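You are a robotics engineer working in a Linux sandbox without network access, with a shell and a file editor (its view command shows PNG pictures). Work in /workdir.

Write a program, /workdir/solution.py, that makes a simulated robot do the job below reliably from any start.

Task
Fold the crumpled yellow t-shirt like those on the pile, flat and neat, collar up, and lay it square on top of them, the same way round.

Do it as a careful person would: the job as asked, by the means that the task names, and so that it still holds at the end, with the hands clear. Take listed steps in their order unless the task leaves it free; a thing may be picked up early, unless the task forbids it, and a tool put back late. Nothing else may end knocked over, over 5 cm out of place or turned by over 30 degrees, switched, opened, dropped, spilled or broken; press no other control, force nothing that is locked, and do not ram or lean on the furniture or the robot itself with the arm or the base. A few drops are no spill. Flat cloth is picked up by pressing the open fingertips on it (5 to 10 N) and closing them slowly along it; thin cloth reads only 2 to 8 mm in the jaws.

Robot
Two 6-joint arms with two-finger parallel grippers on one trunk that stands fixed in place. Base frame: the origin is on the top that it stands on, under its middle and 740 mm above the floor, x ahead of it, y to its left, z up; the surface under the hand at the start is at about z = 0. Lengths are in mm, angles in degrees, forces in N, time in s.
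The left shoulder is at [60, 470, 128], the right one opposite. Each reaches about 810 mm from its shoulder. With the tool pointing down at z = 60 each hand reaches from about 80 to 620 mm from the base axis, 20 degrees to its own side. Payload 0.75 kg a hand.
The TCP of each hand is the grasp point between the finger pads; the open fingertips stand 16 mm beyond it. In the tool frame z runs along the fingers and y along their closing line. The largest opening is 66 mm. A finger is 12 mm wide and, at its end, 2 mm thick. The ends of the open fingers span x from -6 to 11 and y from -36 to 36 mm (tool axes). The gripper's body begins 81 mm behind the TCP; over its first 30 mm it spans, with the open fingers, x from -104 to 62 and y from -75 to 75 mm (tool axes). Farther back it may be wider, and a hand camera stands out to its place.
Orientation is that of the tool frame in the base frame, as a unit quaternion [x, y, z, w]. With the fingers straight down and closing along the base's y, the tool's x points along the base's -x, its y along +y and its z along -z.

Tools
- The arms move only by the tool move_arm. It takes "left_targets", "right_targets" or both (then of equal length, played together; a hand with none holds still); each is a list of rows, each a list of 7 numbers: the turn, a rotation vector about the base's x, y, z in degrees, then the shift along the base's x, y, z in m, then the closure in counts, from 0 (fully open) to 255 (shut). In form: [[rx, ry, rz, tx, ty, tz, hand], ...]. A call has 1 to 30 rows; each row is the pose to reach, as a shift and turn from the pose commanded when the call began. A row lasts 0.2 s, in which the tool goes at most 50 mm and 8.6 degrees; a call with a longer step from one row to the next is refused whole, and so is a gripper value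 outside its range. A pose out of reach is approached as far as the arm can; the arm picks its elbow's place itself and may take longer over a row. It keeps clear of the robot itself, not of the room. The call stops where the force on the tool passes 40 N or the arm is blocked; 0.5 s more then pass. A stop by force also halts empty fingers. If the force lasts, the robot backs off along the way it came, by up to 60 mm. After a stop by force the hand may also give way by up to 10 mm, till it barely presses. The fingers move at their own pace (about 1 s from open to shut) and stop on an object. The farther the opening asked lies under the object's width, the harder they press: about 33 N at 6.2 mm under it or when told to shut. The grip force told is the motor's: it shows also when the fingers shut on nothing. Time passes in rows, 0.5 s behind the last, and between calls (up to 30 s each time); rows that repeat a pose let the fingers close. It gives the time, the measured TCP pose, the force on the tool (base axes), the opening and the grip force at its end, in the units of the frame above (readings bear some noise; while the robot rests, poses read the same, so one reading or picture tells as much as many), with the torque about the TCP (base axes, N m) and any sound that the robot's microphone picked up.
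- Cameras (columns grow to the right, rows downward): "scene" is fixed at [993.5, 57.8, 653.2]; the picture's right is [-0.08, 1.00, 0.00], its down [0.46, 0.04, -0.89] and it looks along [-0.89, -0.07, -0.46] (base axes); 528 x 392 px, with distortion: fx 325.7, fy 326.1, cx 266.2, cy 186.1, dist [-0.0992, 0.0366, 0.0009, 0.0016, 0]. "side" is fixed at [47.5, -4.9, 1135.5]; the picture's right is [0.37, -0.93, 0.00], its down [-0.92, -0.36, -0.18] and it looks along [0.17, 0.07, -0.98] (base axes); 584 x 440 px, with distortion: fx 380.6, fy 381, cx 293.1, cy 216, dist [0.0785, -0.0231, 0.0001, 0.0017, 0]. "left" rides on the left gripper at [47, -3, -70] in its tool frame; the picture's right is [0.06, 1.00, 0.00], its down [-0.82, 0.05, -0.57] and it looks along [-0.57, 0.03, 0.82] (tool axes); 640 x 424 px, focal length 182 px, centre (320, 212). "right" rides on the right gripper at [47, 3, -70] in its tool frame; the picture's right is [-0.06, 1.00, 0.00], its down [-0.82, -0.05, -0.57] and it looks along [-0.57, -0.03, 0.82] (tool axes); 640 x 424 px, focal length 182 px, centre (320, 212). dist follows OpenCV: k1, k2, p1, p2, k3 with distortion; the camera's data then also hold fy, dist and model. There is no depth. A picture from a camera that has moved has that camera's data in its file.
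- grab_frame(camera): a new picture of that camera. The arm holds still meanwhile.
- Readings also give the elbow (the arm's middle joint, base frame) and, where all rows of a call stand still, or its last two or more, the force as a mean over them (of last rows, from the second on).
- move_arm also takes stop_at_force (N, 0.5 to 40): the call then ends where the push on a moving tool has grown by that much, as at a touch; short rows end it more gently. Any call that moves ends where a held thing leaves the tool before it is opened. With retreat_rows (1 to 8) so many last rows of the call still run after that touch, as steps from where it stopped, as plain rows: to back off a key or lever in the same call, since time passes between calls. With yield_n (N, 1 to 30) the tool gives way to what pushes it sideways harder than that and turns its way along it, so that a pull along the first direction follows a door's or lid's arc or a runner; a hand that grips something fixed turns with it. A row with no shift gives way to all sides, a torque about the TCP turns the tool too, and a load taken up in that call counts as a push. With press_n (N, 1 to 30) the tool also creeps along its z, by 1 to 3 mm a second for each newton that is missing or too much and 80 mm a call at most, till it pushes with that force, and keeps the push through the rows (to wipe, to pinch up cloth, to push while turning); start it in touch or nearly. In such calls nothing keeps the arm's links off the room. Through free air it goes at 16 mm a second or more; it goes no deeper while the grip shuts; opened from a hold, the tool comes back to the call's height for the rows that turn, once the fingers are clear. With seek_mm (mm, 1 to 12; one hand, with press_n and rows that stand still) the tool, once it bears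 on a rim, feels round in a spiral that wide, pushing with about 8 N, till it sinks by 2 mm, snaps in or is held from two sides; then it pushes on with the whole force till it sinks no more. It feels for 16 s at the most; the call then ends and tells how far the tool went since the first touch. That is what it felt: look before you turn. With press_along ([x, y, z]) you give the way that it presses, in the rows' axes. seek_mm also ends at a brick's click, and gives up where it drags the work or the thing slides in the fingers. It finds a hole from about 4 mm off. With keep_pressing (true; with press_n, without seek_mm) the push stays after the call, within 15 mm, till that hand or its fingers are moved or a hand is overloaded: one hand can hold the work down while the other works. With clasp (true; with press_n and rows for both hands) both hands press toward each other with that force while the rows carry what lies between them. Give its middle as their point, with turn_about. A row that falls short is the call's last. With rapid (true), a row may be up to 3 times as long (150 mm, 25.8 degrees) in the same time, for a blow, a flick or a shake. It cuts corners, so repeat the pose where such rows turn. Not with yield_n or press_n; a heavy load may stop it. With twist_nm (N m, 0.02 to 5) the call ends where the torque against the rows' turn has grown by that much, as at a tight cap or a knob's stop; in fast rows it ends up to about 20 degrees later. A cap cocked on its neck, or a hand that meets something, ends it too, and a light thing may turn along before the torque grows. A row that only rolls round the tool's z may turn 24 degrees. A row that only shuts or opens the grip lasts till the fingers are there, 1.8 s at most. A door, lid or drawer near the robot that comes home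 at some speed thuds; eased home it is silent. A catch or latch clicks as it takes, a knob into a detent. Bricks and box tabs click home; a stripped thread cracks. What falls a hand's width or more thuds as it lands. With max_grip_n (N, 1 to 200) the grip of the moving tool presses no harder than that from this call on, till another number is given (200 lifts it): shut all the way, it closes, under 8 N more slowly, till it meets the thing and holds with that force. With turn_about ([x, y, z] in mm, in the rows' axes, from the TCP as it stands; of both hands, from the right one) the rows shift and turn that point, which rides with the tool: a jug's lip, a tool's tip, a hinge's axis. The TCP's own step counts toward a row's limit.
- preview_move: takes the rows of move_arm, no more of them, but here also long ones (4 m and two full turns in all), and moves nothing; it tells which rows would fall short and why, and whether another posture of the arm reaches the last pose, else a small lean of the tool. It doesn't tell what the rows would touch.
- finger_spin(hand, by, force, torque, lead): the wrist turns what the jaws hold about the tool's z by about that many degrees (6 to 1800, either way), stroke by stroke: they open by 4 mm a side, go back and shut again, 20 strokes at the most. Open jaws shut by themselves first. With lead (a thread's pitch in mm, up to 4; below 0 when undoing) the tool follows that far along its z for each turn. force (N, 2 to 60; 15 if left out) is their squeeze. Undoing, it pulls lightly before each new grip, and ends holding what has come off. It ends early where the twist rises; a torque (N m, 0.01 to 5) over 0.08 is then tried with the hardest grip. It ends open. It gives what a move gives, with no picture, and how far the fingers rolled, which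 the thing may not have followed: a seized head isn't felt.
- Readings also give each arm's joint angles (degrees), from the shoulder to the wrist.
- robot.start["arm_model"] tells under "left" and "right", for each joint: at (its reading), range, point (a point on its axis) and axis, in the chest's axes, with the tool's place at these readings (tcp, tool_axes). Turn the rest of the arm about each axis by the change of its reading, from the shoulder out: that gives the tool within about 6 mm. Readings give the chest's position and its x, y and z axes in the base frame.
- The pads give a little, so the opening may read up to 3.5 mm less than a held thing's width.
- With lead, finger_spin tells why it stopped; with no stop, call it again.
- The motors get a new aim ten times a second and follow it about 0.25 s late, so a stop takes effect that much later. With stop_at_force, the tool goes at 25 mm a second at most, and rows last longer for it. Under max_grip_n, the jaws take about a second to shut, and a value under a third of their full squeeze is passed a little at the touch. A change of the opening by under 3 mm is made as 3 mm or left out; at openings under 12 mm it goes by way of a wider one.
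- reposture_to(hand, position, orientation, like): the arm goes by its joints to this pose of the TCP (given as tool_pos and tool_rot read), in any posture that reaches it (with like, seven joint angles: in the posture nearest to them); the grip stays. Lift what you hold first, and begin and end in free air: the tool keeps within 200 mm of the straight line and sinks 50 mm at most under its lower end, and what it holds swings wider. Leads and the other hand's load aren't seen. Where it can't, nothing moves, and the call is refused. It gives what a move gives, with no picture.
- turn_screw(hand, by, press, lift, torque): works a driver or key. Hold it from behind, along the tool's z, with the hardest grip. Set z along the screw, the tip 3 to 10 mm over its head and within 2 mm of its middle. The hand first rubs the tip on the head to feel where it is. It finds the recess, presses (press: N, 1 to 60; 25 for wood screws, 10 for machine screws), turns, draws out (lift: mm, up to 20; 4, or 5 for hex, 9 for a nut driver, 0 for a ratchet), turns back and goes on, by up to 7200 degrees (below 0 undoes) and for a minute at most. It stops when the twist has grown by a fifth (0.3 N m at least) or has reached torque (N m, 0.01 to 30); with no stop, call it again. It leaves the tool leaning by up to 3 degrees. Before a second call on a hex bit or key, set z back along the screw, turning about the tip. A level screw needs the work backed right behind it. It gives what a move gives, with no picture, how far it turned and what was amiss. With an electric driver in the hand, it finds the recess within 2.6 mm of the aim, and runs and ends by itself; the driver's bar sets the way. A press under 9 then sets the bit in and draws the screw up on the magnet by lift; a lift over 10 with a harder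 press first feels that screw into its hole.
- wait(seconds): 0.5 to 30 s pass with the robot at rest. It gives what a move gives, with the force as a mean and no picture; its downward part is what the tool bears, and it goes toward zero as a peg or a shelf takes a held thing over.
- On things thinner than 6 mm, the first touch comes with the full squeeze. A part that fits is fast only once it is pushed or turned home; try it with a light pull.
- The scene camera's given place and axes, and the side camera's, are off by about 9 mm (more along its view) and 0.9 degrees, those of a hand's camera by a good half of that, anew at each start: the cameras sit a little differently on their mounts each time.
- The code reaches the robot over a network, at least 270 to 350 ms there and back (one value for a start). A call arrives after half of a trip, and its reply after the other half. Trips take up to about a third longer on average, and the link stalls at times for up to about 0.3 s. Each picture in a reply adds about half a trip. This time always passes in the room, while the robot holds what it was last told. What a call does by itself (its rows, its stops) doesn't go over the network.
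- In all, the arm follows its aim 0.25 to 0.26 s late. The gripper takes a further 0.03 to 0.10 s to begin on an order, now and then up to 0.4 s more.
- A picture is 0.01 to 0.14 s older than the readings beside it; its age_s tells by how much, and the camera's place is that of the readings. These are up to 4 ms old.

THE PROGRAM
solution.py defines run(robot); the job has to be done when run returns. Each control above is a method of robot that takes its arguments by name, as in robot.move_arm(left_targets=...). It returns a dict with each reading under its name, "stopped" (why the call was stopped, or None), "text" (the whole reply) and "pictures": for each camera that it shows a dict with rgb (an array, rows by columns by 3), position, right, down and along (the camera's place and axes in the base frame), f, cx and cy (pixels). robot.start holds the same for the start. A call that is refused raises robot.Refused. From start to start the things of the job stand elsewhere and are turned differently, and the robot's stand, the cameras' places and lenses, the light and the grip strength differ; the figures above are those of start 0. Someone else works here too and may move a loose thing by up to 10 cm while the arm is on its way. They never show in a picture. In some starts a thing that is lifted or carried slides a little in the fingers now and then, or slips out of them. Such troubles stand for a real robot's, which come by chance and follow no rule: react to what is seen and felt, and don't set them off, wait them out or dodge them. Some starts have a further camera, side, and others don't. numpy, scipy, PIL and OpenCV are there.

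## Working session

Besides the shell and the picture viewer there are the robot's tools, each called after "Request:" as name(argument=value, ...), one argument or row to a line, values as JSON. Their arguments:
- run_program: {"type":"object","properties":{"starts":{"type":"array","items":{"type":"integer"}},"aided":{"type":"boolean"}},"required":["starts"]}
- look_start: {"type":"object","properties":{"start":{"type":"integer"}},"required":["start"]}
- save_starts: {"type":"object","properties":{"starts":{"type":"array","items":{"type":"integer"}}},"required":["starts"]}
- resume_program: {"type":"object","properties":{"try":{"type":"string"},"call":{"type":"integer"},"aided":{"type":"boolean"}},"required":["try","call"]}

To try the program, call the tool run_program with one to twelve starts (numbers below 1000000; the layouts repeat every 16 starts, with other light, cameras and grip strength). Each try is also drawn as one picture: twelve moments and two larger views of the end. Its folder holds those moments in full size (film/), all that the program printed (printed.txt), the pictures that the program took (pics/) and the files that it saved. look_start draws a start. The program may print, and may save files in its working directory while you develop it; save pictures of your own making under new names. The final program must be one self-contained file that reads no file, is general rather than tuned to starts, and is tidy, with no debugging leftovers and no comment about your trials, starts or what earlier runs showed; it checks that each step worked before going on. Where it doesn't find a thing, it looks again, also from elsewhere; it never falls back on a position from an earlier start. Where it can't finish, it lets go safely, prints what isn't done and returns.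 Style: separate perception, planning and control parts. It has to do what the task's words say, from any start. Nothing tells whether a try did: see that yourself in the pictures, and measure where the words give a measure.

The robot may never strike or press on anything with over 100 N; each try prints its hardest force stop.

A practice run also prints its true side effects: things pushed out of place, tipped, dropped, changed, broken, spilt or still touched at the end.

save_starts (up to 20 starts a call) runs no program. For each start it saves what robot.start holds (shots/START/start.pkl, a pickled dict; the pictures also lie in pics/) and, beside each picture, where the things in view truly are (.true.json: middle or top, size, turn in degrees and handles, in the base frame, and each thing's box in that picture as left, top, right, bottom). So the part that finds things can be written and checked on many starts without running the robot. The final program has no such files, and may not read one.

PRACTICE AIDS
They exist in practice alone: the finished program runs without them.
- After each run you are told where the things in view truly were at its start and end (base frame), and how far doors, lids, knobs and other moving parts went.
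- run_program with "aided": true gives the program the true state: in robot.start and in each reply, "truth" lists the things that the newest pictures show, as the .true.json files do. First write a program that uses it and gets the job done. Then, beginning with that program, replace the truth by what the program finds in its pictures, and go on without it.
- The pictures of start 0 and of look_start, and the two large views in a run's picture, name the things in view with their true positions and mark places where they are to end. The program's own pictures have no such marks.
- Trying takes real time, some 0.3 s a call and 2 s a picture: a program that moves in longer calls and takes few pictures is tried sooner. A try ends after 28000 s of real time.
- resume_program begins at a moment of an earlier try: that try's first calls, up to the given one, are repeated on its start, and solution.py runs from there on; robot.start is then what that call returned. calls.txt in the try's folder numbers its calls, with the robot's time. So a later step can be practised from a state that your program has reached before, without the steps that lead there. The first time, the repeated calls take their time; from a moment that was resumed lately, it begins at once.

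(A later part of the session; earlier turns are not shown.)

```bash
cd /workdir; cat dev/mock.py dev/cloth.py dev/geo.py
```

```text
"""Mock robot on the local cloth model."""
import sys, os, pickle, json, time, numpy as np, cv2
sys.path.insert(0, '/workdir/dev')
from scipy.spatial.transform import Rotation as R
import cloth, geo, ctl
H = ('left', 'right')
def box(c, M, half):
    s = np.array([[i, j, k] for i in (-1, 1) for j in (-1, 1) for k in (-1, 1)])*half
    v = c + s@M.T
    return v[[[0,1,3],[0,3,2],[4,5,7],[4,7,6],[0,1,5],[0,5,4],[2,3,7],[2,7,6],[0,2,6],[0,6,4],[1,3,7],[1,7,5]]]
def link(a, b, w):
    z = (b-a)/np.linalg.norm(b-a); x = np.cross(z, [0.01, 0.02, 1]); x /= np.linalg.norm(x)
    return box((a+b)/2, np.c_[x, np.cross(z, x), z], [w, w, np.linalg.norm(b-a)/2])
class Mock:
    class Refused(Exception): pass
    def __init__(s, start, seed=0, flat=None, slip=0, true_camera=None, **kw):
        s.rng = np.random.default_rng(seed); s.c = cloth.Cloth(**kw); s.t = 0; s.slip = slip; s.calls = 0
        st = pickle.load(open(f'/workdir/shots/{start}/start.pkl', 'rb')); s.cams = st['pictures']; s.bg = {}; s.true = {}
        y = [t for t in json.load(open(f'/workdir/shots/{start}/pics/000_side.true.json'))['things'] if 'yellow' in t['name']][0]
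        for k in ('side', 'scene'):
            c = s.cams[k]; m = np.zeros(c['rgb'].shape[:2], np.uint8); a = np.linspace(0, 6.28, 30)
            hsv = cv2.cvtColor(c['rgb'], cv2.COLOR_RGB2HSV_FULL)
            cv2.fillConvexPoly(m, cv2.convexHull(np.vstack([geo.project(c, np.c_[y['centre'][0]+145*np.cos(a), y['centre'][1]+145*np.sin(a), 0*a+z]) for z in (0, 60)]).astype(np.int32)), 1)
            q = ((hsv[..., 1] > 100) & (hsv[..., 0] > 22) & (hsv[..., 0] < 45) & (m > 0)).astype(np.uint8); m[:] = 0
            if q.any(): cv2.fillConvexPoly(m, cv2.convexHull(cv2.findNonZero(q)), 1)
            s.bg[k] = cv2.inpaint(c['rgb'], cv2.dilate(m, np.ones((9, 9))), 5, cv2.INPAINT_TELEA)
            s.true[k] = true_camera(c) if true_camera else c
        s.cp = {h: np.array(st[h+'_tool_pos']) for h in H}; s.cr = {h: R.from_quat(st[h+'_tool_rot']) for h in H}
        s.p = dict(s.cp); s.r = dict(s.cr); s.cw = {h: 66. for h in H}; s.w = dict(s.cw); s.hold = {h: None for h in H}; s.F = {h: 0 for h in H}
        s.err = {h: np.r_[s.rng.normal(0, 2.5, 2), 0] for h in H}; s.tex = cloth.texture(); s.quiet = 0; s.frames = []
        c = s.c; a = s.rng.uniform(0, 360)
        if flat is not None:
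            x, yy, a, up = flat; uv = (c.uv-(0, 200))*(1 if up else -1, 1)
            c.X[:] = R.from_euler('z', a-90, degrees=True).apply(np.c_[uv, 0*uv[:, 0]+1.5])+(x, yy, 0)
        else:
            c.X[:] = R.from_euler('z', a, degrees=True).apply(np.c_[(c.uv-(0, 200))*(s.rng.choice([-1, 1]), 1), 0*c.uv[:, 0]+1.5])+(330, 150, 0)
            k = [s.rng.integers(len(c.X))]; p = c.X[k].copy(); top = np.array([[330, 150, 480]]); c.P[5] = 6
            for i in range(90): c.step(k, p+(top-p)*min(1, i/60))
            for i in range(70): c.step(k, top-[20*np.sin(i/6), 20*np.cos(i/9)-20, 400*i/70])
            for i in range(40): c.step()
            c.P[5] = 3; c.X[:, :2] += np.array(y['centre'][:2])+(40, 0)-c.X[:, :2].mean(0); c.V[:] = 0
        s.start = {**st, **s.reply(), 'pictures': {k: s.picture(k) for k in ('side', 'scene')}}
    def truth(s):
        k = s.c.X[s.c.keys].round().tolist()
        return [dict(name='yellow t-shirt', own_corners=k[:4], neck=k[4], lies_open=0, top_z=round(s.c.X[:, 2].max()))]
    def reply(s, stopped=None):
        d = dict(stopped=stopped, text='', t=round(s.t, 1), pictures={}, truth=s.truth())
        for h in H:
            d.update({h+'_tool_pos': s.p[h].round(1).tolist(), h+'_tool_rot': s.r[h].as_quat().tolist(), h+'_wrist_force': [0, 0, round(s.F[h], 1)], h+'_gripper_width': round(s.w[h], 1), h+'_finger_force': 25*(s.cw[h] < 1)})
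        return d
    def support(s, p):
        P = s.c.P; return P[14] if P[10] < p[0] < P[11] and P[12] < p[1] < P[13] else 0
    def tick(s):
        s.t += 0.02; idx = []; tg = []; X = s.c.X; near = False; lost = None
        for h in H:
            s.p[h] = s.p[h]+(s.cp[h]-s.p[h])*0.13; s.r[h] = R.from_rotvec((s.cr[h]*s.r[h].inv()).as_rotvec()*0.13)*s.r[h]
            M = s.r[h].as_matrix(); tip = s.p[h]+16*M[:, 2]; low = tip[2]+min(11*M[2, 0], -6*M[2, 0])-abs(M[2, 1])*s.w[h]/2; fl = s.support(tip)
            loc = (X-s.p[h]-s.err[h])@M; G = s.hold[h]
            under = (np.hypot(*(X[:, :2]-tip[:2]).T) < 14) & (X[:, 2] < fl+30)
            fl += 0 if G or s.cw[h] < 1 else min(under.sum(), 6)*1.
            s.F[h] = max(0, fl-(s.cp[h][2]-s.p[h][2]+low))*2 if low < fl+0.5 else 0
            if low < fl: s.p[h] = s.p[h]+(0, 0, fl-low)
            w0 = s.w[h]; s.w[h] += np.clip(s.cw[h]-w0, -1.4, 1.4)
            if G is None and s.cw[h] < w0-0.5 and w0 > 15 and low < fl+4:
                k = np.nonzero((abs(loc[:, 0]-2.5) < 13) & (abs(loc[:, 1]) < w0/2+4) & (loc[:, 2] > -25))[0]
                if len(k) and w0 > 15: G = s.hold[h] = dict(k=k, loc=loc[k], w0=w0, wmin=min(2+len(k)*0.5, 12), share=1.)
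            if G and s.cw[h] > G['w0']*G['share']+4 and s.w[h] > G['wmin']+5: G = s.hold[h] = None
            if G and s.slip and s.w[h] < G['wmin']+1 and low > 80 and s.rng.random() < s.slip*0.02: G = s.hold[h] = None; lost = h
            if G:
                s.w[h] = max(s.w[h], G['wmin']); f = G['share'] = min(G['share'], s.w[h]/G['w0']); q = G['loc'].copy(); g = np.sqrt(1-f*f)
                up = np.maximum(G['w0']/2-abs(q[:, 1]), 0); lay = 16-q[:, 2]
                q[:, 1] = q[:, 1]*f+np.sign(q[:, 1])*g*(1+0.5*(lay-lay.min())); q[:, 2] -= up*g*0.9
                idx += list(G['k']); tg += list(s.p[h]+s.err[h]+q@M.T)
        if idx or s.quiet < 25:
            s.c.step(np.array(idx, int), np.array(tg)); s.quiet = 0 if idx else s.quiet+1 if np.percentile(abs(s.c.V), 97)/s.c.P[0] < 12 else 0
            if s.quiet == 25: s.c.V[:] = 0
        return lost
    def run_for(s, T):
        for _ in range(round(T/0.02)): s.tick()
    def move_arm(s, left_targets=None, right_targets=None, rapid=False, **kw):
        s.calls += 1; rows = {h: np.array(v, float) for h, v in zip(H, (left_targets, right_targets)) if v is not None}; k = 3 if rapid else 1
        assert len({len(v) for v in rows.values()}) == 1 and all(1 <= len(v) <= 30 for v in rows.values())
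        P = {}; Q = {}; W = {}
        for h, v in rows.items():
            P[h] = np.vstack([s.cp[h], s.cp[h]+1000*v[:, 3:6]]); Q[h] = [s.cr[h]]+[R.from_rotvec(a, degrees=True)*s.cr[h] for a in v[:, :3]]; W[h] = 66*(1-v[:, 6]/255)
            assert np.linalg.norm(np.diff(P[h], axis=0), axis=1).max() <= 50*k and 0 <= v[:, 6].min() and v[:, 6].max() <= 255
            assert max(np.degrees((a*b.inv()).magnitude()) for a, b in zip(Q[h], Q[h][1:])) <= 8.6*k
            for p, q in zip(P[h][1:], Q[h][1:]):
                d, j = ctl.ik(h, p, q)
                if d > 596 or j[1] > 69 or abs(j[4]) > 124 or abs(j[3]) > 110 or abs(j[5]) > 172: print('MOCK reach', h, p, d, j)
        s.run_for(0.16); stopped = None
        for i in range(len(next(iter(rows.values())))):
            for f in np.arange(1, 11)/10:
                for h in rows:
                    s.cp[h] = P[h][i]*(1-f)+P[h][i+1]*f; s.cr[h] = R.from_rotvec((Q[h][i+1]*Q[h][i].inv()).as_rotvec()*f)*Q[h][i]; s.cw[h] = W[h][i]
                lost = s.tick()
                if lost: stopped = f'stopped in row {i} ({lost} hand): the held thing left the tool; the commanded pose is now the measured one'
            if all(np.allclose(P[h][i], P[h][i+1]) for h in rows):
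                for _ in range(50):
                    if all(abs(s.w[h]-s.cw[h]) < 1 or (s.hold[h] and s.w[h] <= s.hold[h]['wmin']) for h in rows): break
                    s.tick()
            if s.hold['left'] and s.hold['right']:
                a, b = s.hold['left']['k'], s.hold['right']['k']
                ex = (np.linalg.norm(s.c.X[a][:, None]-s.c.X[b], axis=2)-np.linalg.norm(s.c.uv[a][:, None]-s.c.uv[b], axis=2)).max()
                if ex > 18: print('MOCK overstretch', round(ex))
            if stopped: break
        s.run_for(0.5)
        if stopped: s.cp = dict(s.p); s.cr = dict(s.r)
        r = s.reply(stopped); s.run_for(0.18); s.frames.append(s.film()); return r
    def wait(s, seconds): s.run_for(seconds); return s.reply()
    def scene_tris(s):
        out = []
        for h in H:
            M = s.r[h].as_matrix(); p = s.p[h]+s.err[h]; w = p-200*M[:, 2]; d, j = ctl.ik(h, s.p[h], s.r[h])
            out += [box(p+M@[2, y*(s.w[h]/2+4), -32], M, [7, 4, 48]) for y in (-1, 1)]+[box(p+M@[0, 0, -97], M, [25, 70, 16]), box(p+M@[-70, 0, -95], M, [25, 22, 16]), link(p-110*M[:, 2], w, 28)]
            if j is not None:
                a, b = np.radians([j[0], j[1]+11.3]); e = ctl.SH[h]+306*np.array([np.sin(b)*np.cos(a), np.sin(b)*np.sin(a), np.cos(b)]); out += [link(e, w, 26), link(ctl.SH[h], e, 20)]
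        return np.vstack(out)
    def render(s, c, bg):
        X, T = s.c.X, s.c.T; tri = np.vstack([X[T], s.scene_tris()]); hh, ww = bg.shape[:2]
        G = cloth.raster(np.concatenate([geo.project(c, tri)*2+0.5, ((tri-c['position'])@c['along'])[..., None]], -1), 2*ww, 2*hh)
        im = cv2.resize(bg, (2*ww, 2*hh)); k = G[..., 1].round().astype(int); im[k >= len(T)] = (52, 52, 54); m = (k >= 0) & (k < len(T))
        k = k[m]; b = np.c_[1-G[m][:, 2]-G[m][:, 3], G[m][:, 2:]]; uv = np.einsum('ij,ijk->ik', b, s.c.uv[T[k]])
        n = np.cross(X[T[:, 1]]-X[T[:, 0]], X[T[:, 2]]-X[T[:, 0]]); vn = 0*X
        for i in range(3): np.add.at(vn, T[:, i], n)
        vn /= np.linalg.norm(vn, axis=1)[:, None]; front = (n*(c['position']-X[T[:, 0]])).sum(1)[k] > 0
        N = np.einsum('ij,ijk->ik', b, vn[T[k]]); u, v = (uv[:, 0]+260).astype(int), uv[:, 1].astype(int).clip(0)
        col = np.where(front[:, None], s.tex[0][v, u], s.tex[1][v, u])*(0.55+0.45*abs(N[:, 2:]))
        z = np.zeros(m.shape, np.float32); z[m] = np.einsum('ij,ij->i', b, X[T[k], 2]); ao = 1-np.clip((cv2.GaussianBlur(z, (0, 0), 5)-z)*0.06, 0, 0.4)
        im[m] = col; im = cv2.resize((im*ao[..., None]).astype(np.float32), (ww, hh), interpolation=cv2.INTER_AREA)
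        return np.clip(cv2.GaussianBlur(im, (0, 0), 0.6)+s.rng.normal(0, 2, im.shape), 0, 255).astype(np.uint8)
    def film(s):
        c = dict(position=np.array([900., 40, 1000]), right=np.array([0, 1., 0]), down=np.array([0.83, 0, -0.558]), along=np.array([-0.558, 0, -0.83]), f=270, cx=160, cy=125)
        bg = np.full((220, 320, 3), 170, np.uint8); P = s.c.P
        cv2.fillPoly(bg, [geo.project(c, [[P[10], P[12], P[14]], [P[11], P[12], P[14]], [P[11], P[13], P[14]], [P[10], P[13], P[14]]]).astype(np.int32)], (190, 80, 70))
        im = s.render(c, bg); cv2.putText(im, '%d %.0fs' % (s.calls, s.t), (2, 12), 0, .4, (0, 0, 0)); return im
    def picture(s, k): return {**s.cams[k], 'rgb': s.render(s.true[k], s.bg[k])} if k in s.bg else s.cams[k]
    def grab_frame(s, camera): s.calls += 1; s.run_for(0.4); return dict(pictures={camera: s.picture(camera)}, truth=s.truth(), stopped=None, text='')
    def save_film(s, path, cols=6):
        f = s.frames+[0*s.frames[0]]*(-len(s.frames) % cols)
        cv2.imwrite(path, np.vstack([np.hstack(f[i:i+cols]) for i in range(0, len(f), cols)])[..., ::-1])
if __name__ == '__main__':
    import runpy, traceback
    start = int(sys.argv[1]); kw = eval('dict(%s)' % (sys.argv[3] if len(sys.argv) > 3 else '')); d = f'/workdir/mock/m_start{start}'
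    os.system(f'rm -rf {d}; mkdir -p {d}'); src = os.path.abspath(sys.argv[2]); os.chdir(d); t = time.time()
    m = Mock(start, **{'seed': start, **kw})
    try: runpy.run_path(src)['run'](m)
    except Exception: traceback.print_exc()
    m.save_film('film.png'); np.save('X.npy', m.c.X); print('mock', start, 'sim', round(m.t), 'real', round(time.time()-t))
"""Rough single-sheet cloth model (mm, s) used only to debug logic offline."""
import re, numpy as np, cv2
from scipy.spatial import Delaunay
from jit import compile_src
HALF = [(145,0),(145,255),(185,240),(243,308),(145,370),(55,400)]
OUTLINE = np.array(HALF + [(0,388)] + [(-u,v) for u,v in HALF[::-1]], float)
def vec(src):
    out = []
    for l in src.split('\n'):
        l = re.sub(r'dot\((\w+),(\w+)\)', r'(\1_0*\2_0+\1_1*\2_1+\1_2*\2_2)', l)
        out += [l.replace('@', '_%d' % c).replace('$', str(c)) for c in range(3)] if '@' in l or '$' in l else [l]
    return '\n'.join(out)
DETECT = '''
    nc = 0
    for k in range(0, nt*3, 3):
        i1 = T[k]; i2 = T[k+1]; i3 = T[k+2]
        c@ = (X[i1+$]+X[i2+$]+X[i3+$])/3
        a@ = X[i2+$]-X[i1+$]
        b@ = X[i3+$]-X[i1+$]
        aa = dot(a,a); ab = dot(a,b); bb = dot(b,b); det = aa*bb-ab*ab+1e-9
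        for i0 in range(0, nv*3, 3):
            q_0 = X[i0]-c_0; q_1 = X[i0+1]-c_1; q_2 = X[i0+2]-c_2
            if dot(q,q) > 560.0: continue
            if i0 == i1 or i0 == i2 or i0 == i3: continue
            p@ = X[i0+$]-X[i1+$]
            pa = dot(p,a); pb = dot(p,b)
            u = (bb*pa-ab*pb)/det; v = (aa*pb-ab*pa)/det
            if u < -0.15 or v < -0.15 or u+v > 1.15: continue
            u = max(u, 0.0); v = max(v, 0.0); s = max(u+v, 1.0); u = u/s; v = v/s
            d@ = p@-u*a@-v*b@
            l = sqrt(dot(d,d))+1e-9
            if l > gap or nc > 19000: continue
            j = nc*4; CI[j] = i0; CI[j+1] = i1; CI[j+2] = i2; CI[j+3] = i3
            CW[j] = 1.0; CW[j+1] = u+v-1; CW[j+2] = -u; CW[j+3] = -v
            CN[j+$] = d@/l
            nc += 1
    for k in range(0, ne*2, 2):
        i0 = ED[k]; i1 = ED[k+1]; j = k*2
        EM[j+$] = (X[i0+$]+X[i1+$])*0.5
    for k in range(0, ne*2, 2):
        i0 = ED[k]; i1 = ED[k+1]; j = k*2
        c@ = EM[j+$]
        a@ = X[i1+$]-X[i0+$]
        aa = dot(a,a)
        for m in range(j+4, ne*4, 4):
            q_0 = EM[m]-c_0; q_1 = EM[m+1]-c_1; q_2 = EM[m+2]-c_2
            if dot(q,q) > 560.0: continue
            i2 = E4[m]; i3 = E4[m+1]
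            if i0 == i2 or i0 == i3 or i1 == i2 or i1 == i3: continue
            b@ = X[i3+$]-X[i2+$]
            p@ = X[i0+$]-X[i2+$]
            ab = dot(a,b); bb = dot(b,b); pa = dot(p,a); pb = dot(p,b); det = aa*bb-ab*ab
            if det < 0.01*aa*bb: continue
            u = (ab*pb-bb*pa)/det; v = (aa*pb-ab*pa)/det
            if u < 0.0 or u > 1.0 or v < 0.0 or v > 1.0: continue
            d@ = p@+u*a@-v*b@
            l = sqrt(dot(d,d))+1e-9
            if l > gap or nc > 19000: continue
            j = nc*4; CI[j] = i0; CI[j+1] = i1; CI[j+2] = i2; CI[j+3] = i3
            CW[j] = 1-u; CW[j+1] = u; CW[j+2] = v-1; CW[j+3] = -v
            CN[j+$] = d@/l
            nc += 1
'''
STEP = vec('''
nv = N[0]; ne = N[1]; nt = N[2]; nb = N[3]
dt = P[0]; th = P[1]; gap = P[2]; fc = P[3]; ft = P[4]; damp = 1-P[5]*dt; comp = P[6]; kk = 0; bend = P[7]*dt*dt; visc = P[8]
px0 = P[10]; px1 = P[11]; py0 = P[12]; py1 = P[13]; pz = P[14]
for it in range(N[4]):
''' + DETECT + '''
    for isub in range(8):
        kk += 1; frac = kk/(8.0*N[4])
        for i in range(0, nv*3, 3):
            O[i+$] = X[i+$]
            X[i+$] += V[i+$]*damp
            X[i+2] -= 9810*dt*dt
        for k in range(0, nb*4, 4):
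            i0 = B[k]; i1 = B[k+1]; i2 = B[k+2]; i3 = B[k+3]
            w0 = BW[k]; w1 = BW[k+1]; w2 = BW[k+2]; w3 = BW[k+3]
            d@ = bend*(w0*O[i0+$]+w1*O[i1+$]+w2*O[i2+$]+w3*O[i3+$]+visc*(w0*V[i0+$]+w1*V[i1+$]+w2*V[i2+$]+w3*V[i3+$]))
            X[i0+$] -= w0*d@
            X[i1+$] -= w1*d@
            X[i2+$] -= w2*d@
            X[i3+$] -= w3*d@
        for i in range(0, nv*3, 3):
            if W[i] < 0.5:
                X[i+$] = A0[i+$]+(A1[i+$]-A0[i+$])*frac
        for irep in range(2):
            for k in range(ne):
                i0 = ED[k*2]; i1 = ED[k*2+1]; w0 = W[i0]; w1 = W[i1]
                d@ = X[i1+$]-X[i0+$]
                l = sqrt(dot(d,d))+1e-9; s = (l-L0[k])/(l*(w0+w1+1e-9))
                if s < 0.0: s = s*comp
                w0 = w0*s; w1 = w1*s
                X[i0+$] += w0*d@
                X[i1+$] -= w1*d@
        for k in range(0, nc*4, 4):
            i0 = CI[k]; i1 = CI[k+1]; i2 = CI[k+2]; i3 = CI[k+3]
            w0 = CW[k]; w1 = CW[k+1]; w2 = CW[k+2]; w3 = CW[k+3]
            d@ = w0*X[i0+$]+w1*X[i1+$]+w2*X[i2+$]+w3*X[i3+$]
            e@ = CN[k+$]
            pen = th-dot(d,e)
            if pen < 0.0: continue
            u0 = w0*W[i0]; u1 = w1*W[i1]; u2 = w2*W[i2]; u3 = w3*W[i3]; s = u0*w0+u1*w1+u2*w2+u3*w3
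            if s < 0.1: continue
            r@ = d@-(w0*O[i0+$]+w1*O[i1+$]+w2*O[i2+$]+w3*O[i3+$])
            rn = dot(r,e); pen = min(pen, 0.12-min(rn, 0.0))
            r@ -= rn*e@
            f = min(1.0, fc*pen/(sqrt(dot(r,r))+1e-12))
            d@ = (pen*e@-f*r@)/s
            X[i0+$] += u0*d@
            X[i1+$] += u1*d@
            X[i2+$] += u2*d@
            X[i3+$] += u3*d@
        for i in range(0, nv*3, 3):
            if W[i] > 0.5:
                fl = th*0.5
                if X[i] > px0 and X[i] < px1 and X[i+1] > py0 and X[i+1] < py1:
                    if O[i+2] > pz-6: fl += pz
                    else:
                        X[i] = O[i]; X[i+1] = O[i+1]
                if X[i] > 638.0 and X[i+2] < 210.0: X[i] = 638.0
                pen = fl-X[i+2]
                if pen > 0.0:
                    X[i+2] = fl; dx = X[i]-O[i]; dy = X[i+1]-O[i+1]
                    f = min(1.0, ft*pen/(sqrt(dx*dx+dy*dy)+1e-12)); X[i] -= f*dx; X[i+1] -= f*dy
            V[i+$] = X[i+$]-O[i+$]
N[5] = nc
''')
def inside(p): return cv2.pointPolygonTest(OUTLINE.astype(np.float32), (float(p[0]), float(p[1])), True)
class Cloth:
    def __init__(s, h=20, ell=20, mu_c=0.5, mu_t=0.5, comp=0.05, th=3.0):
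        pts = []
        for a, b in zip(OUTLINE, np.roll(OUTLINE, -1, 0)):
            n = max(1, round(np.linalg.norm(b-a)/h)); pts += [a+(b-a)*i/n for i in range(n)]
        nbd = len(pts)
        for r, u in enumerate(np.arange(-20, 21)*h*0.866):
            pts += [p for p in ((u, v+(r % 2)*h/2) for v in np.arange(0, 420, h)) if inside(p) > 0.55*h]
        uv = np.array(pts, float)
        for _ in range(4):
            T = np.array([t for t in Delaunay(uv).simplices if inside(uv[t].mean(0)) > 1])
            acc = 0*uv; cnt = np.zeros(len(uv))
            for k in range(3): np.add.at(acc, T[:, k], uv[T[:, k-1]]+uv[T[:, k-2]]); np.add.at(cnt, T[:, k], 2)
            uv[nbd:] = (acc/cnt[:, None])[nbd:]
        ed = {}
        for t in T:
            for k in range(3): ed.setdefault(tuple(sorted((t[k], t[k-1]))), []).append(t[k-2])
        E = np.array(list(ed)); B = []; BW = []
        cr = lambda a, b: abs(a[0]*b[1]-a[1]*b[0]); cot = lambda a, b: a@b/cr(a, b)
        area = sum(cr(uv[t[1]]-uv[t[0]], uv[t[2]]-uv[t[0]]) for t in T)/2
        for (a, b), o in ed.items():
            if len(o) < 2: continue
            e0, e1, e2, e3, e4 = uv[b]-uv[a], uv[o[0]]-uv[a], uv[o[1]]-uv[a], uv[o[0]]-uv[b], uv[o[1]]-uv[b]
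            c1, c2, c3, c4 = cot(e0, e1), cot(e0, e2), cot(-e0, e3), cot(-e0, e4)
            B.append((a, b, *o)); BW.append(np.array([c3+c4, c1+c2, -c1-c3, -c2-c4])*np.sqrt(1/((cr(e0, e1)+cr(e0, e2))/2)/(area/len(uv))))
        s.uv, s.T, s.E, s.area = uv, T, E, area; n = len(uv); I = lambda a: np.ascontiguousarray(a, np.int64)
        s.X = np.c_[uv, np.full(n, 2.)].copy(); s.V = 0*s.X; s.W = np.ones((n, 3)); s.A0 = 0*s.X; s.A1 = 0*s.X
        s.P = np.array([0.00083333, th, 11, mu_c, mu_t, 3, comp, 9810*ell**3, 3., 0, 20, 250, -346, -156, 62], float)
        s.N = I([n, len(E), len(T), len(B), 3, 0])
        s.fn = compile_src(STEP, dict(X=s.X, V=s.V, W=s.W, O=0*s.X, A0=s.A0, A1=s.A1, P=s.P, N=s.N, T=I(T*3), ED=I(E*3), E4=I(np.c_[E*3, E]), EM=np.zeros(4*len(E)),
            L0=np.linalg.norm(uv[E[:, 0]]-uv[E[:, 1]], axis=1), B=I(np.array(B)*3), BW=np.array(BW), CI=I(np.zeros(80000)), CW=np.zeros(80000), CN=np.zeros(80000)))
        near = lambda p: int(np.argmin(np.linalg.norm(uv-p, axis=1)))
        s.keys = [near(p) for p in (OUTLINE[-1], OUTLINE[0], OUTLINE[-4], OUTLINE[3], OUTLINE[6])]
    def step(s, idx=(), target=None):
        """advance 0.02 s with vertices idx driven to target"""
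        s.W[:] = 1
        if len(idx): s.W[idx] = 0; s.A0[idx] = s.X[idx]; s.A1[idx] = target
        s.fn()
RASTER = '''
nw = N[1]; nh = N[2]
for k in range(0, N[0]*9, 9):
    x0 = Q[k]; y0 = Q[k+1]; z0 = Q[k+2]; x1 = Q[k+3]; y1 = Q[k+4]; z1 = Q[k+5]; x2 = Q[k+6]; y2 = Q[k+7]; z2 = Q[k+8]
    det = (x1-x0)*(y2-y0)-(x2-x0)*(y1-y0)
    if det*det < 1e-9 or z0 < 5.0 or z1 < 5.0 or z2 < 5.0: continue
    for j in range(int(max(0.0, min(y0, min(y1, y2)))), int(min(nh-1.0, max(y0, max(y1, y2))))+1):
        for i in range(int(max(0.0, min(x0, min(x1, x2)))), int(min(nw-1.0, max(x0, max(x1, x2))))+1):
            u = ((i-x0)*(y2-y0)-(x2-x0)*(j-y0))/det; v = ((x1-x0)*(j-y0)-(i-x0)*(y1-y0))/det
            if u < 0.0 or v < 0.0 or u+v > 1.0: continue
            z = 1/((1-u-v)/z0+u/z1+v/z2); m = (j*nw+i)*4
            if z < G[m]:
                G[m] = z; G[m+1] = k/9; G[m+2] = u*z/z1; G[m+3] = v*z/z2
'''
_Q = np.zeros((4000, 3, 3)); _G = np.zeros(4*1300*900); _N = np.zeros(3, np.int64); _r = compile_src(RASTER, dict(Q=_Q, G=_G, N=_N))
def raster(tri, w, h):
    _Q[:len(tri)] = tri; _N[:] = len(tri), w, h; G = _G[:4*w*h].reshape(h, w, 4); G[..., 0] = 1e9; G[..., 1] = -1; _r(); return G
def texture():
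    t = np.zeros((420, 520, 3), np.uint8); t[:] = (200, 163, 55); back = t.copy(); f = lambda p: (np.array(p)+(260, 0)).astype(np.int32)
    cv2.circle(t, tuple(map(int, f((36, 283)))), 27, (235, 95, 60), -1)
    cv2.fillPoly(t, [f([(-66, 215), (50, 215), (-4, 285), (-20, 285)])], (85, 95, 70))
    cv2.fillPoly(t, [f([(-22, 280), (-4, 280), (-4, 298), (-22, 298)])], (235, 95, 60))
    cv2.fillPoly(t, [f([(-75, 195), (75, 195), (75, 220), (-75, 220)])], (80, 130, 170))
    return t, back
if __name__ == '__main__':
    import time
    c = Cloth(); print(c.N, c.area); c.X[:, :2] += (300, 0); k = [c.keys[3]]; p = c.X[k].copy(); t = time.time()
    for i in range(200): c.step(k, p+np.array([-150, -100, 560])*min(1, i/120))
    print(time.time()-t, c.N, c.X[c.keys].round(), np.abs(c.V).max()/c.P[0])
import numpy as np, cv2, pickle, json
def load(path):
    d=json.load(open(path[:-4]+'.json')); d={k:(np.array(v) if isinstance(v,list) else v) for k,v in d.items()}
    d['rgb']=cv2.imread(path)[...,::-1].copy(); return d
def project(c,P):
    d=np.asarray(P,float)-c['position']
    z=d@c['along']; x=d@c['right']/z; y=d@c['down']/z
    if 'dist' in c:
        k1,k2,p1,p2,k3=c['dist']; r=x*x+y*y; g=1+k1*r+k2*r*r+k3*r**3
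        x,y=x*g+2*p1*x*y+p2*(r+2*x*x), y*g+p1*(r+2*y*y)+2*p2*x*y
    return np.stack([c['f']*x+c['cx'],c.get('fy',c['f'])*y+c['cy']],-1)
def top(c,z=0,x0=-150,x1=750,y0=-700,y1=700,res=2):
    X,Y=np.meshgrid(np.arange(x1,x0,-res),np.arange(y1,y0,-res),indexing='ij')
    uv=project(c,np.stack([X,Y,0*X+z],-1)).astype(np.float32)
    return cv2.remap(c['rgb'],uv[...,0],uv[...,1],cv2.INTER_CUBIC)
def grid(im,x1=750,y1=700,res=2,step=100):
    im=im.copy()
    for x in range(-1000,1001,step):
        r=int((x1-x)/res)
        if 0<=r<im.shape[0]: im[r,::3]=(255,255,255); cv2.putText(im,str(x),(0,r),0,0.4,(255,0,255),1)
        c=int((y1-x)/res)
        if 0<=c<im.shape[1]: im[::3,c]=(255,255,255); cv2.putText(im,str(x),(c,10),0,0.4,(255,0,255),1)
    return im
```

```bash
cd /workdir; cat dev/exp.py dev/ctl.py solution.py dev/mont.py; cat shots/0/pics/000_side.true.json; ls runs/006_start0/pics; cat runs/006_start0/calls.txt
```

```text
import os, sys, builtins, cv2
from ctl import *
import ctl, geo
LOG = open('log.txt', 'w', buffering=1)
_p = builtins.print
def print(*a, **k): _p(*a, **k, file=LOG)
ctl.print = print
START = int(''.join(c for c in os.getcwd().split('start')[-1].split('_')[0] if c.isdigit()))
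OTHER = {'left': 'right', 'right': 'left'}
SGN = {'left': 1, 'right': -1}
PARK = {'left': (330, 520, 230), 'right': (330, -520, 230)}
def radial(h, p): return np.degrees(np.arctan2(p[1]-SH[h][1], p[0]-SH[h][0]))
def pose(h, p, yaw=None, lim=580, least=0):
    if yaw is None: yaw = radial(h, p)
    for t in range(least, 100, 2):
        d, q = ik(h, p, rot(yaw, t))
        if d <= lim and q is not None and abs(q[4]) < 120: return rot(yaw, t)
    print('  no pose', h, p, yaw); return rot(yaw, 90)
def wp(h, p, w=None, yaw=None, **k): return (p, pose(h, p, yaw, **k), w)
def line(h, a, b, n, **k): return [wp(h, np.array(a)*(1-t)+np.array(b)*t, **k) for t in np.linspace(0, 1, n+1)[1:]]
def contact(r):
    m = r.as_matrix(); return -16*m[2,2] + max(-11*m[2,0], 6*m[2,0])
def near_yaw(h, p, heading):
    """yaw equal to heading mod 180, nearest to the radial direction"""
    r = radial(h, p); return r + (heading - r + 90) % 180 - 90
def pinch(g, spec, width=66, thick=3, depth=4, above=110):
    a, b, c = {}, {}, {}
    for h, (xy, yaw) in spec.items():
        r = pose(h, (*xy, above), yaw); m = r.as_matrix()
        xy = np.array(xy) - 14*m[:2,2]
        z = contact(r) + thick - depth
        a[h] = [((*xy, above), r, width), ((*xy, z+22), r, width), ((*xy, z), r, width, 3)]
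        b[h] = [(None, None, 0, 6)]
    g.go(**a, tag='down'); return g.go(**b, tag='shut')
def park(g, *hs):
    g.go(**{h: [(g.p[h]*[1,1,0]+[0,0,max(120, g.p[h][2])], None, None), (PARK[h], rot(0), 66)] for h in hs}, tag='park')
def mask(im):
    hsv = cv2.cvtColor(cv2.GaussianBlur(im, (3,3), 0), cv2.COLOR_RGB2HSV_FULL).astype(int)
    f = im.astype(float)
    m = ((hsv[...,1] > 125) & (hsv[...,0] > 25) & (hsv[...,0] < 42) & (hsv[...,2] > 50))
    m = cv2.morphologyEx(m.astype(np.uint8), cv2.MORPH_OPEN, np.ones((3,3)))
    m[:190, 470:] = 0
    n, lab, st, _ = cv2.connectedComponentsWithStats(m)
    m = (lab == 1+np.argmax(st[1:,4])).astype(np.uint8)
    cs, _ = cv2.findContours(m, cv2.RETR_EXTERNAL, cv2.CHAIN_APPROX_NONE)
    cv2.drawContours(m, cs, -1, 1, -1); return m
def pts(m):
    r, c = np.nonzero(m); return np.stack([750-2*r, 700-2*c], 1).astype(float)
def look(g, name, *more):
    ps = g.pic('side', *more); p = ps[0] if more else ps
    im = geo.top(p, z=5); v = geo.grid(im); t = g.truth()
    if t:
        for k, q in zip(['H1','H2','S1','S2','N'], t['own_corners']+[t['neck']]):
            u = (int((700-q[1])/2), int((750-q[0])/2)); cv2.circle(v, u, 3, (255,0,0), -1); cv2.putText(v, k, u, 0, .5, (0,0,255), 1)
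    cv2.imwrite(f'v{g.n:03d}_{name}.png', v[..., ::-1])
    return pts(mask(im))
def tip(P, q, inset=18):
    q = np.array(q[:2], float); c = P[np.linalg.norm(P-q, axis=1) < 60].mean(0); d = (c-q)/np.linalg.norm(c-q)
    return q+inset*d, np.degrees(np.arctan2(d[1], d[0]))
import time, numpy as np
from scipy.spatial.transform import Rotation as R, Slerp
np.set_printoptions(precision=1, suppress=True, linewidth=200)
DOWN = R.from_quat([0, 1, 0, 0])
SH = {'left': np.array([60., 470, 128]), 'right': np.array([60., -470, 128])}
def rot(yaw, tilt=0):
    return R.from_euler('z', yaw, degrees=True) * R.from_euler('y', -tilt, degrees=True) * DOWN
def ik(h, p, r):
    m = r.as_matrix(); w = np.asarray(p, float) - 200 * m[:, 2] - SH[h]
    base = np.arctan2(w[1], w[0]); rad = np.hypot(w[0], w[1]); d = np.linalg.norm(w)
    if d > 604: return d, None
    up = np.arctan2(rad, w[2]) - np.arccos((305.9**2 + d*d - 300**2) / (2*305.9*d))
    fore = np.arctan2(rad - 305.9*np.sin(up), w[2] - 305.9*np.cos(up))
    loc = (R.from_euler('z', base) * R.from_euler('y', fore)).inv() * r * R.from_euler('z', 0)
    a, b, c = loc.as_euler('ZYZ', degrees=True)
    return d, np.array([np.degrees(base), np.degrees(up) - 11.3, np.degrees(fore - up) + 11.3, a, b, c])
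def counts(w): return float(np.clip(255 * (1 - w / 66), 0, 255))
class Rig:
    def __init__(s, robot):
        s.robot = robot; s.last = robot.start
        s.p = {h: np.array(s.last[h+'_tool_pos'], float) for h in SH}
        s.r = {h: R.from_quat(s.last[h+'_tool_rot']) for h in SH}
        s.w = {h: (66. if s.last[h+'_gripper_width'] > 60 else 0. if s.last[h+'_finger_force'] > 5 else s.last[h+'_gripper_width']) for h in SH}
        s.n = 0
    def go(s, speed=45, turn=8, tag='', **kw):
        """left=/right= lists of (pos, rot, width[, rows]); None keeps."""
        paths = {h: kw.pop(h) for h in SH if h in kw}
        rows = {h: [] for h in paths}
        cur = {h: (s.p[h], s.r[h], s.w[h]) for h in paths}
        for k in range(max(len(v) for v in paths.values())):
            nxt = {}; n = 1
            for h, v in paths.items():
                wp = v[k] if k < len(v) else (None, None, None)
                nxt[h] = tuple(c if x is None else x for c, x in zip(cur[h], wp[:3]))
                nxt[h] = (np.asarray(nxt[h][0], float),) + nxt[h][1:]
                n = max(n, np.linalg.norm(nxt[h][0]-cur[h][0])/speed, np.degrees((nxt[h][1]*cur[h][1].inv()).magnitude())/turn, wp[3] if len(wp) > 3 else 0)
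            n = int(np.ceil(n - 1e-6))
            for h in paths:
                rv = (nxt[h][1]*cur[h][1].inv()).as_rotvec()
                for i in range(1, n+1):
                    t = i/n
                    rows[h].append((cur[h][0]*(1-t)+nxt[h][0]*t, R.from_rotvec(rv*t)*cur[h][1], cur[h][2]*(1-t)+nxt[h][2]*t))
            cur = nxt
        for h in rows:
            worst = max(ik(h, p, r)[0] for p, r, w in rows[h])
            if worst > 597: print('  !! reach', h, worst)
        N = len(next(iter(rows.values())))
        for a in range(0, N, 30):
            args = {h+'_targets': [[*(r*s.r[h].inv()).as_rotvec(degrees=True), *((p-s.p[h])/1000), counts(w)] for p, r, w in v[a:a+30]] for h, v in rows.items()}
            t = time.time()
            s.last = s.robot.move_arm(**args, **kw); s.n += 1
            for h, v in rows.items(): s.p[h], s.r[h], s.w[h] = v[a:a+30][-1]
            print('#%d %s t=%.1f real=%.0f' % (s.n, tag, s.last['t'], time.time()-t), s.last['stopped'] or '')
            for h in rows:
                L = s.last
                print('    ', h, 'cmd', s.p[h], 'err', np.array(L[h+'_tool_pos'])-s.p[h], 'rot', (R.from_quat(L[h+'_tool_rot'])*s.r[h].inv()).as_rotvec(degrees=True), 'F', L[h+'_wrist_force'], 'w', L[h+'_gripper_width'])
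        return s.last
    def truth(s):
        for t in s.last.get('truth', []):
            if 'yellow' in t['name']: return t
    def pic(s, *cams):
        out = []
        for c in cams:
            r = s.robot.grab_frame(camera=c); s.n += 1
            out.append(r['pictures'][c])
            if 'truth' in r: s.last['truth'] = r['truth']
        t = s.truth()
        if t: print('   truth', t['own_corners'], t['neck'], t['lies_open'], t['top_z'])
        return out[0] if len(out) == 1 else out
import sys; sys.path.insert(0, '/workdir/dev')
from exp import *
def run(robot):
    g = Rig(robot); L, Rt = 'left', 'right'
    V = START % 4
    park(g, L, Rt)
    P = look(g, 'heap')
    xy, hd = tip(P, g.truth()['own_corners'][3])
    pinch(g, {L: (xy, near_yaw(L, xy, hd))})
    g.go(left=[wp(L, (*xy, 150), yaw=near_yaw(L, xy, hd)), wp(L, (250, 120, 350)), wp(L, (330, 0, 500)), wp(L,(330,-20,610))], tag='lift')
    g.pic('scene', 'side', 'right')
    g.go(left=[wp(L, (330,-40,560)), wp(L,(330,100,380)), wp(L,(340,280,180)), wp(L,(350,450,70), yaw=-30)], tag='line')
    P = look(g, 'line', 'scene')
    oc = np.array(g.truth()['own_corners'])
    print('dist from S2', np.linalg.norm(oc-oc[3], axis=1))
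    k = [2, 0, 2, 0][V]
    xy, hd = tip(P, oc[k])
    pinch(g, {Rt: (xy, near_yaw(Rt, xy, hd))})
    g.go(right=[wp(Rt, (*xy, 120), yaw=near_yaw(Rt, xy, hd)), wp(Rt, (400, -100, 460))], left=[wp(L,(350,400,150)), wp(L, (400, 300, 460))], tag='lift2')
    g.pic('scene')
    for d in (440, 480, 510, 540, 570):
        r = g.go(right=[wp(Rt, (400, 100-d/2, 460))], left=[wp(L, (400, 100+d/2, 460))], tag='stretch')
        oc = np.array(g.truth()['own_corners']); print('   sep', d, np.linalg.norm(oc[3]-oc[k]))
        if r['right_wrist_force'][1]-r['left_wrist_force'][1] > 16: break
    g.pic('scene', 'side')
    d -= 15
    path = [(550, 440), (400, 270), (250, 120), (190,50)] if V < 2 else [(150,440),(300,270),(450,120),(540,50)]
    g.go(right=[wp(Rt, (x, 110-d/2, z+(40 if z < 100 else 0))) for x, z in path], left=[wp(L, (x, 110+d/2, z)) for x, z in path], tag='drape')
    g.go(left=[(None,None,66,3)], right=[(None,None,66,3)])
    park(g, L, Rt)
    look(g, 'laid', 'scene')
import sys, glob, cv2, numpy as np
# usage: mont.py out cols width crop(x0,y0,x1,y1|-) files...
out, cols, W, crop = sys.argv[1], int(sys.argv[2]), int(sys.argv[3]), sys.argv[4]
ims=[]
for f in sys.argv[5:]:
    im=cv2.imread(f)
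    if im is None: continue
    if crop!='-':
        a,b,c,d=map(int,crop.split(',')); im=im[b:d,a:c]
    if not ims: H=int(im.shape[0]*W/im.shape[1])
    im=cv2.resize(im,(W,H),interpolation=cv2.INTER_AREA if im.shape[1]>W else cv2.INTER_CUBIC)
    p=f.split('/'); cv2.putText(im,p[1].split('start')[-1]+' '+p[-1][:-4],(3,H-5),0,.5,(0,0,0),3); cv2.putText(im,p[1].split('start')[-1]+' '+p[-1][:-4],(3,H-5),0,.5,(255,255,255),1)
    ims.append(im)
while len(ims)%cols: ims.append(0*ims[0])
cv2.imwrite(out,np.vstack([np.hstack(ims[i:i+cols]) for i in range(0,len(ims),cols)]))
{"time_s": 0.0, "things": [{"name": "yellow t-shirt", "centre": [162.0, 74.0, 22.0], "corners": [[272.0, 89.0, 11.0], [124.0, 197.0, 5.0], [50.0, 72.0, 15.0], [152.0, -21.0, 17.0]], "top_z": 65.0, "own_corners": [[109.0, 58.0, 3.0], [167.0, 79.0, 2.0], [186.0, 8.0, 1.0], [135.0, 194.0, 2.0]], "lies_open": 0.22, "neck": [213.0, 102.0, 2.0], "box": [244, 202, 316, 273]}, {"name": "flat washing basket", "centre": [485.0, -390.0, 38.0], "size": [210.0, 280.0, 75.0], "yaw": 0.0, "tilt": 0, "foot_top_z": [0.0, 75.0], "box": [414, 141, 539, 243]}, {"name": "folded red t-shirt", "centre": [135.0, -251.0, 52.0], "size": [189.0, 229.0, 21.0], "yaw": -90.0, "tilt": 0, "foot_top_z": [42.0, 62.0], "box": [349, 244, 431, 336]}, {"name": "mug", "centre": [565.0, 590.0, 48.0], "size": [116.0, 78.0, 95.0], "yaw": 110.0, "tilt": 0, "foot_top_z": [0.0, 95.0], "handles": [[547.0, 640.0, 56.0]], "box": [162, 36, 202, 76]}, {"name": "folded white t-shirt", "centre": [143.0, -245.0, 31.0], "size": [189.0, 229.0, 21.0], "yaw": -89.0, "tilt": 0, "foot_top_z": [18.0, 43.0], "box": [347, 244, 414, 318]}, {"name": "orange", "centre": [575.0, -170.0, 35.0], "size": [76.0, 76.0, 70.0], "yaw": -90.0, "tilt": 1, "foot_top_z": [0.0, 70.0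], "box": [397, 128, 424, 153]}, {"name": "folded teal t-shirt", "centre": [135.0, -253.0, 10.0], "size": [189.0, 229.0, 21.0], "yaw": -91.0, "tilt": 0, "foot_top_z": [-2.0, 22.0], "box": [346, 303, 400, 336]}]}000_left.json
000_left.png
000_right.json
000_right.png
000_scene.json
000_scene.png
000_side.json
000_side.png
002_side.json
002_side.png
008_scene.json
008_scene.png
009_side.json
009_side.png
010_right.json
010_right.png
013_side.json
013_side.png
014_scene.json
014_scene.png
019_scene.json
019_scene.png
026_scene.json
026_scene.png
027_side.json
027_side.png
032_side.json
032_side.png
033_scene.json
033_scene.png
1 1.5 s move_arm
2 1.9 s grab_frame
3 6.0 s move_arm
4 9.8 s move_arm
5 15.1 s move_arm
6 15.4 s grab_frame
7 15.9 s grab_frame
8 16.4 s grab_frame
9 21.8 s move_arm
10 22.1 s grab_frame
11 22.6 s grab_frame
12 27.1 s move_arm
13 30.4 s move_arm
14 31.9 s move_arm
15 32.2 s grab_frame
16 33.8 s move_arm
17 34.8 s move_arm
18 35.8 s move_arm
19 36.8 s move_arm
20 37.9 s move_arm
21 38.2 s grab_frame
22 38.7 s grab_frame
23 40.5 s move_arm
24 43.4 s move_arm
25 46.2 s move_arm
26 46.6 s grab_frame
27 47.0 s grab_frame
```

View /workdir/runs/006_start0/film.png

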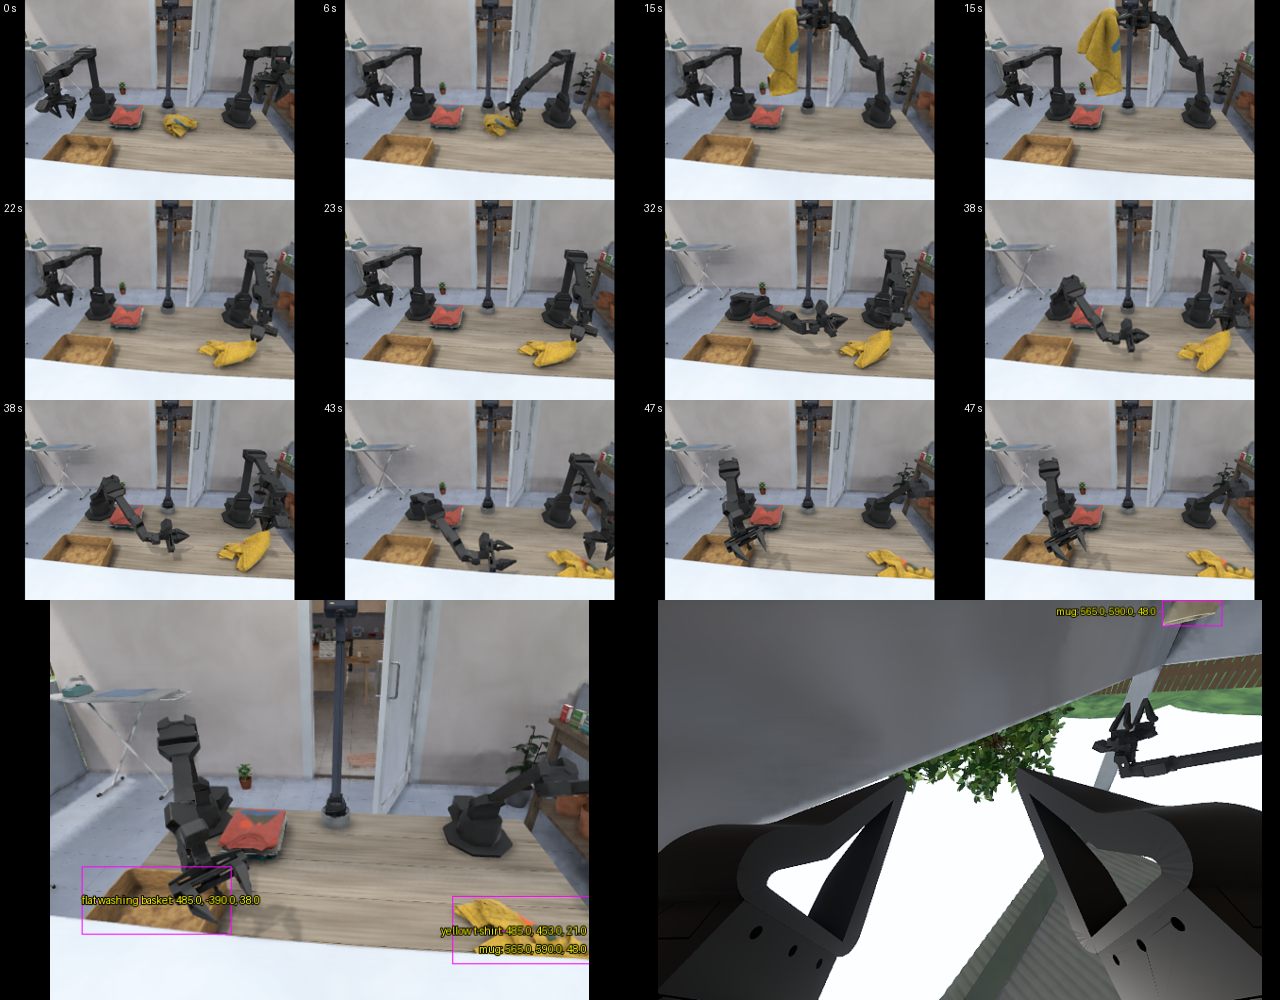

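View /workdir/start0/pics/000_side.png

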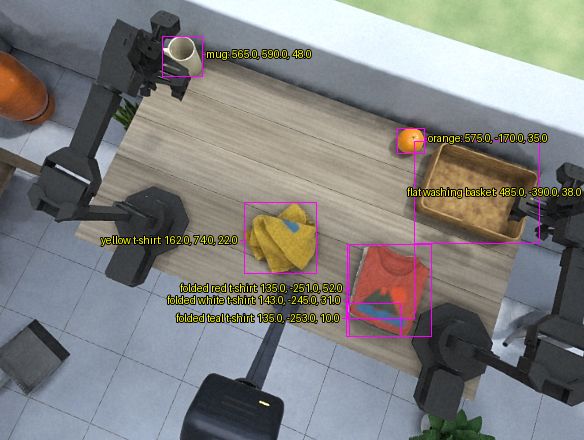

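```bash
cd /workdir; ls runs/006_start1/; python3 dev/mont.py view/a.png 4 400 50,50,500,420 runs/006_start*/v*_line.png; python3 dev/mont.py view/b.png 4 400 50,50,500,420 runs/006_start*/v*_laid.png
```

```text
calls.txt
film
film.png
log.txt
pics
printed.txt
solution.py
v002_heap.png
v011_line.png
v023_laid.png
```

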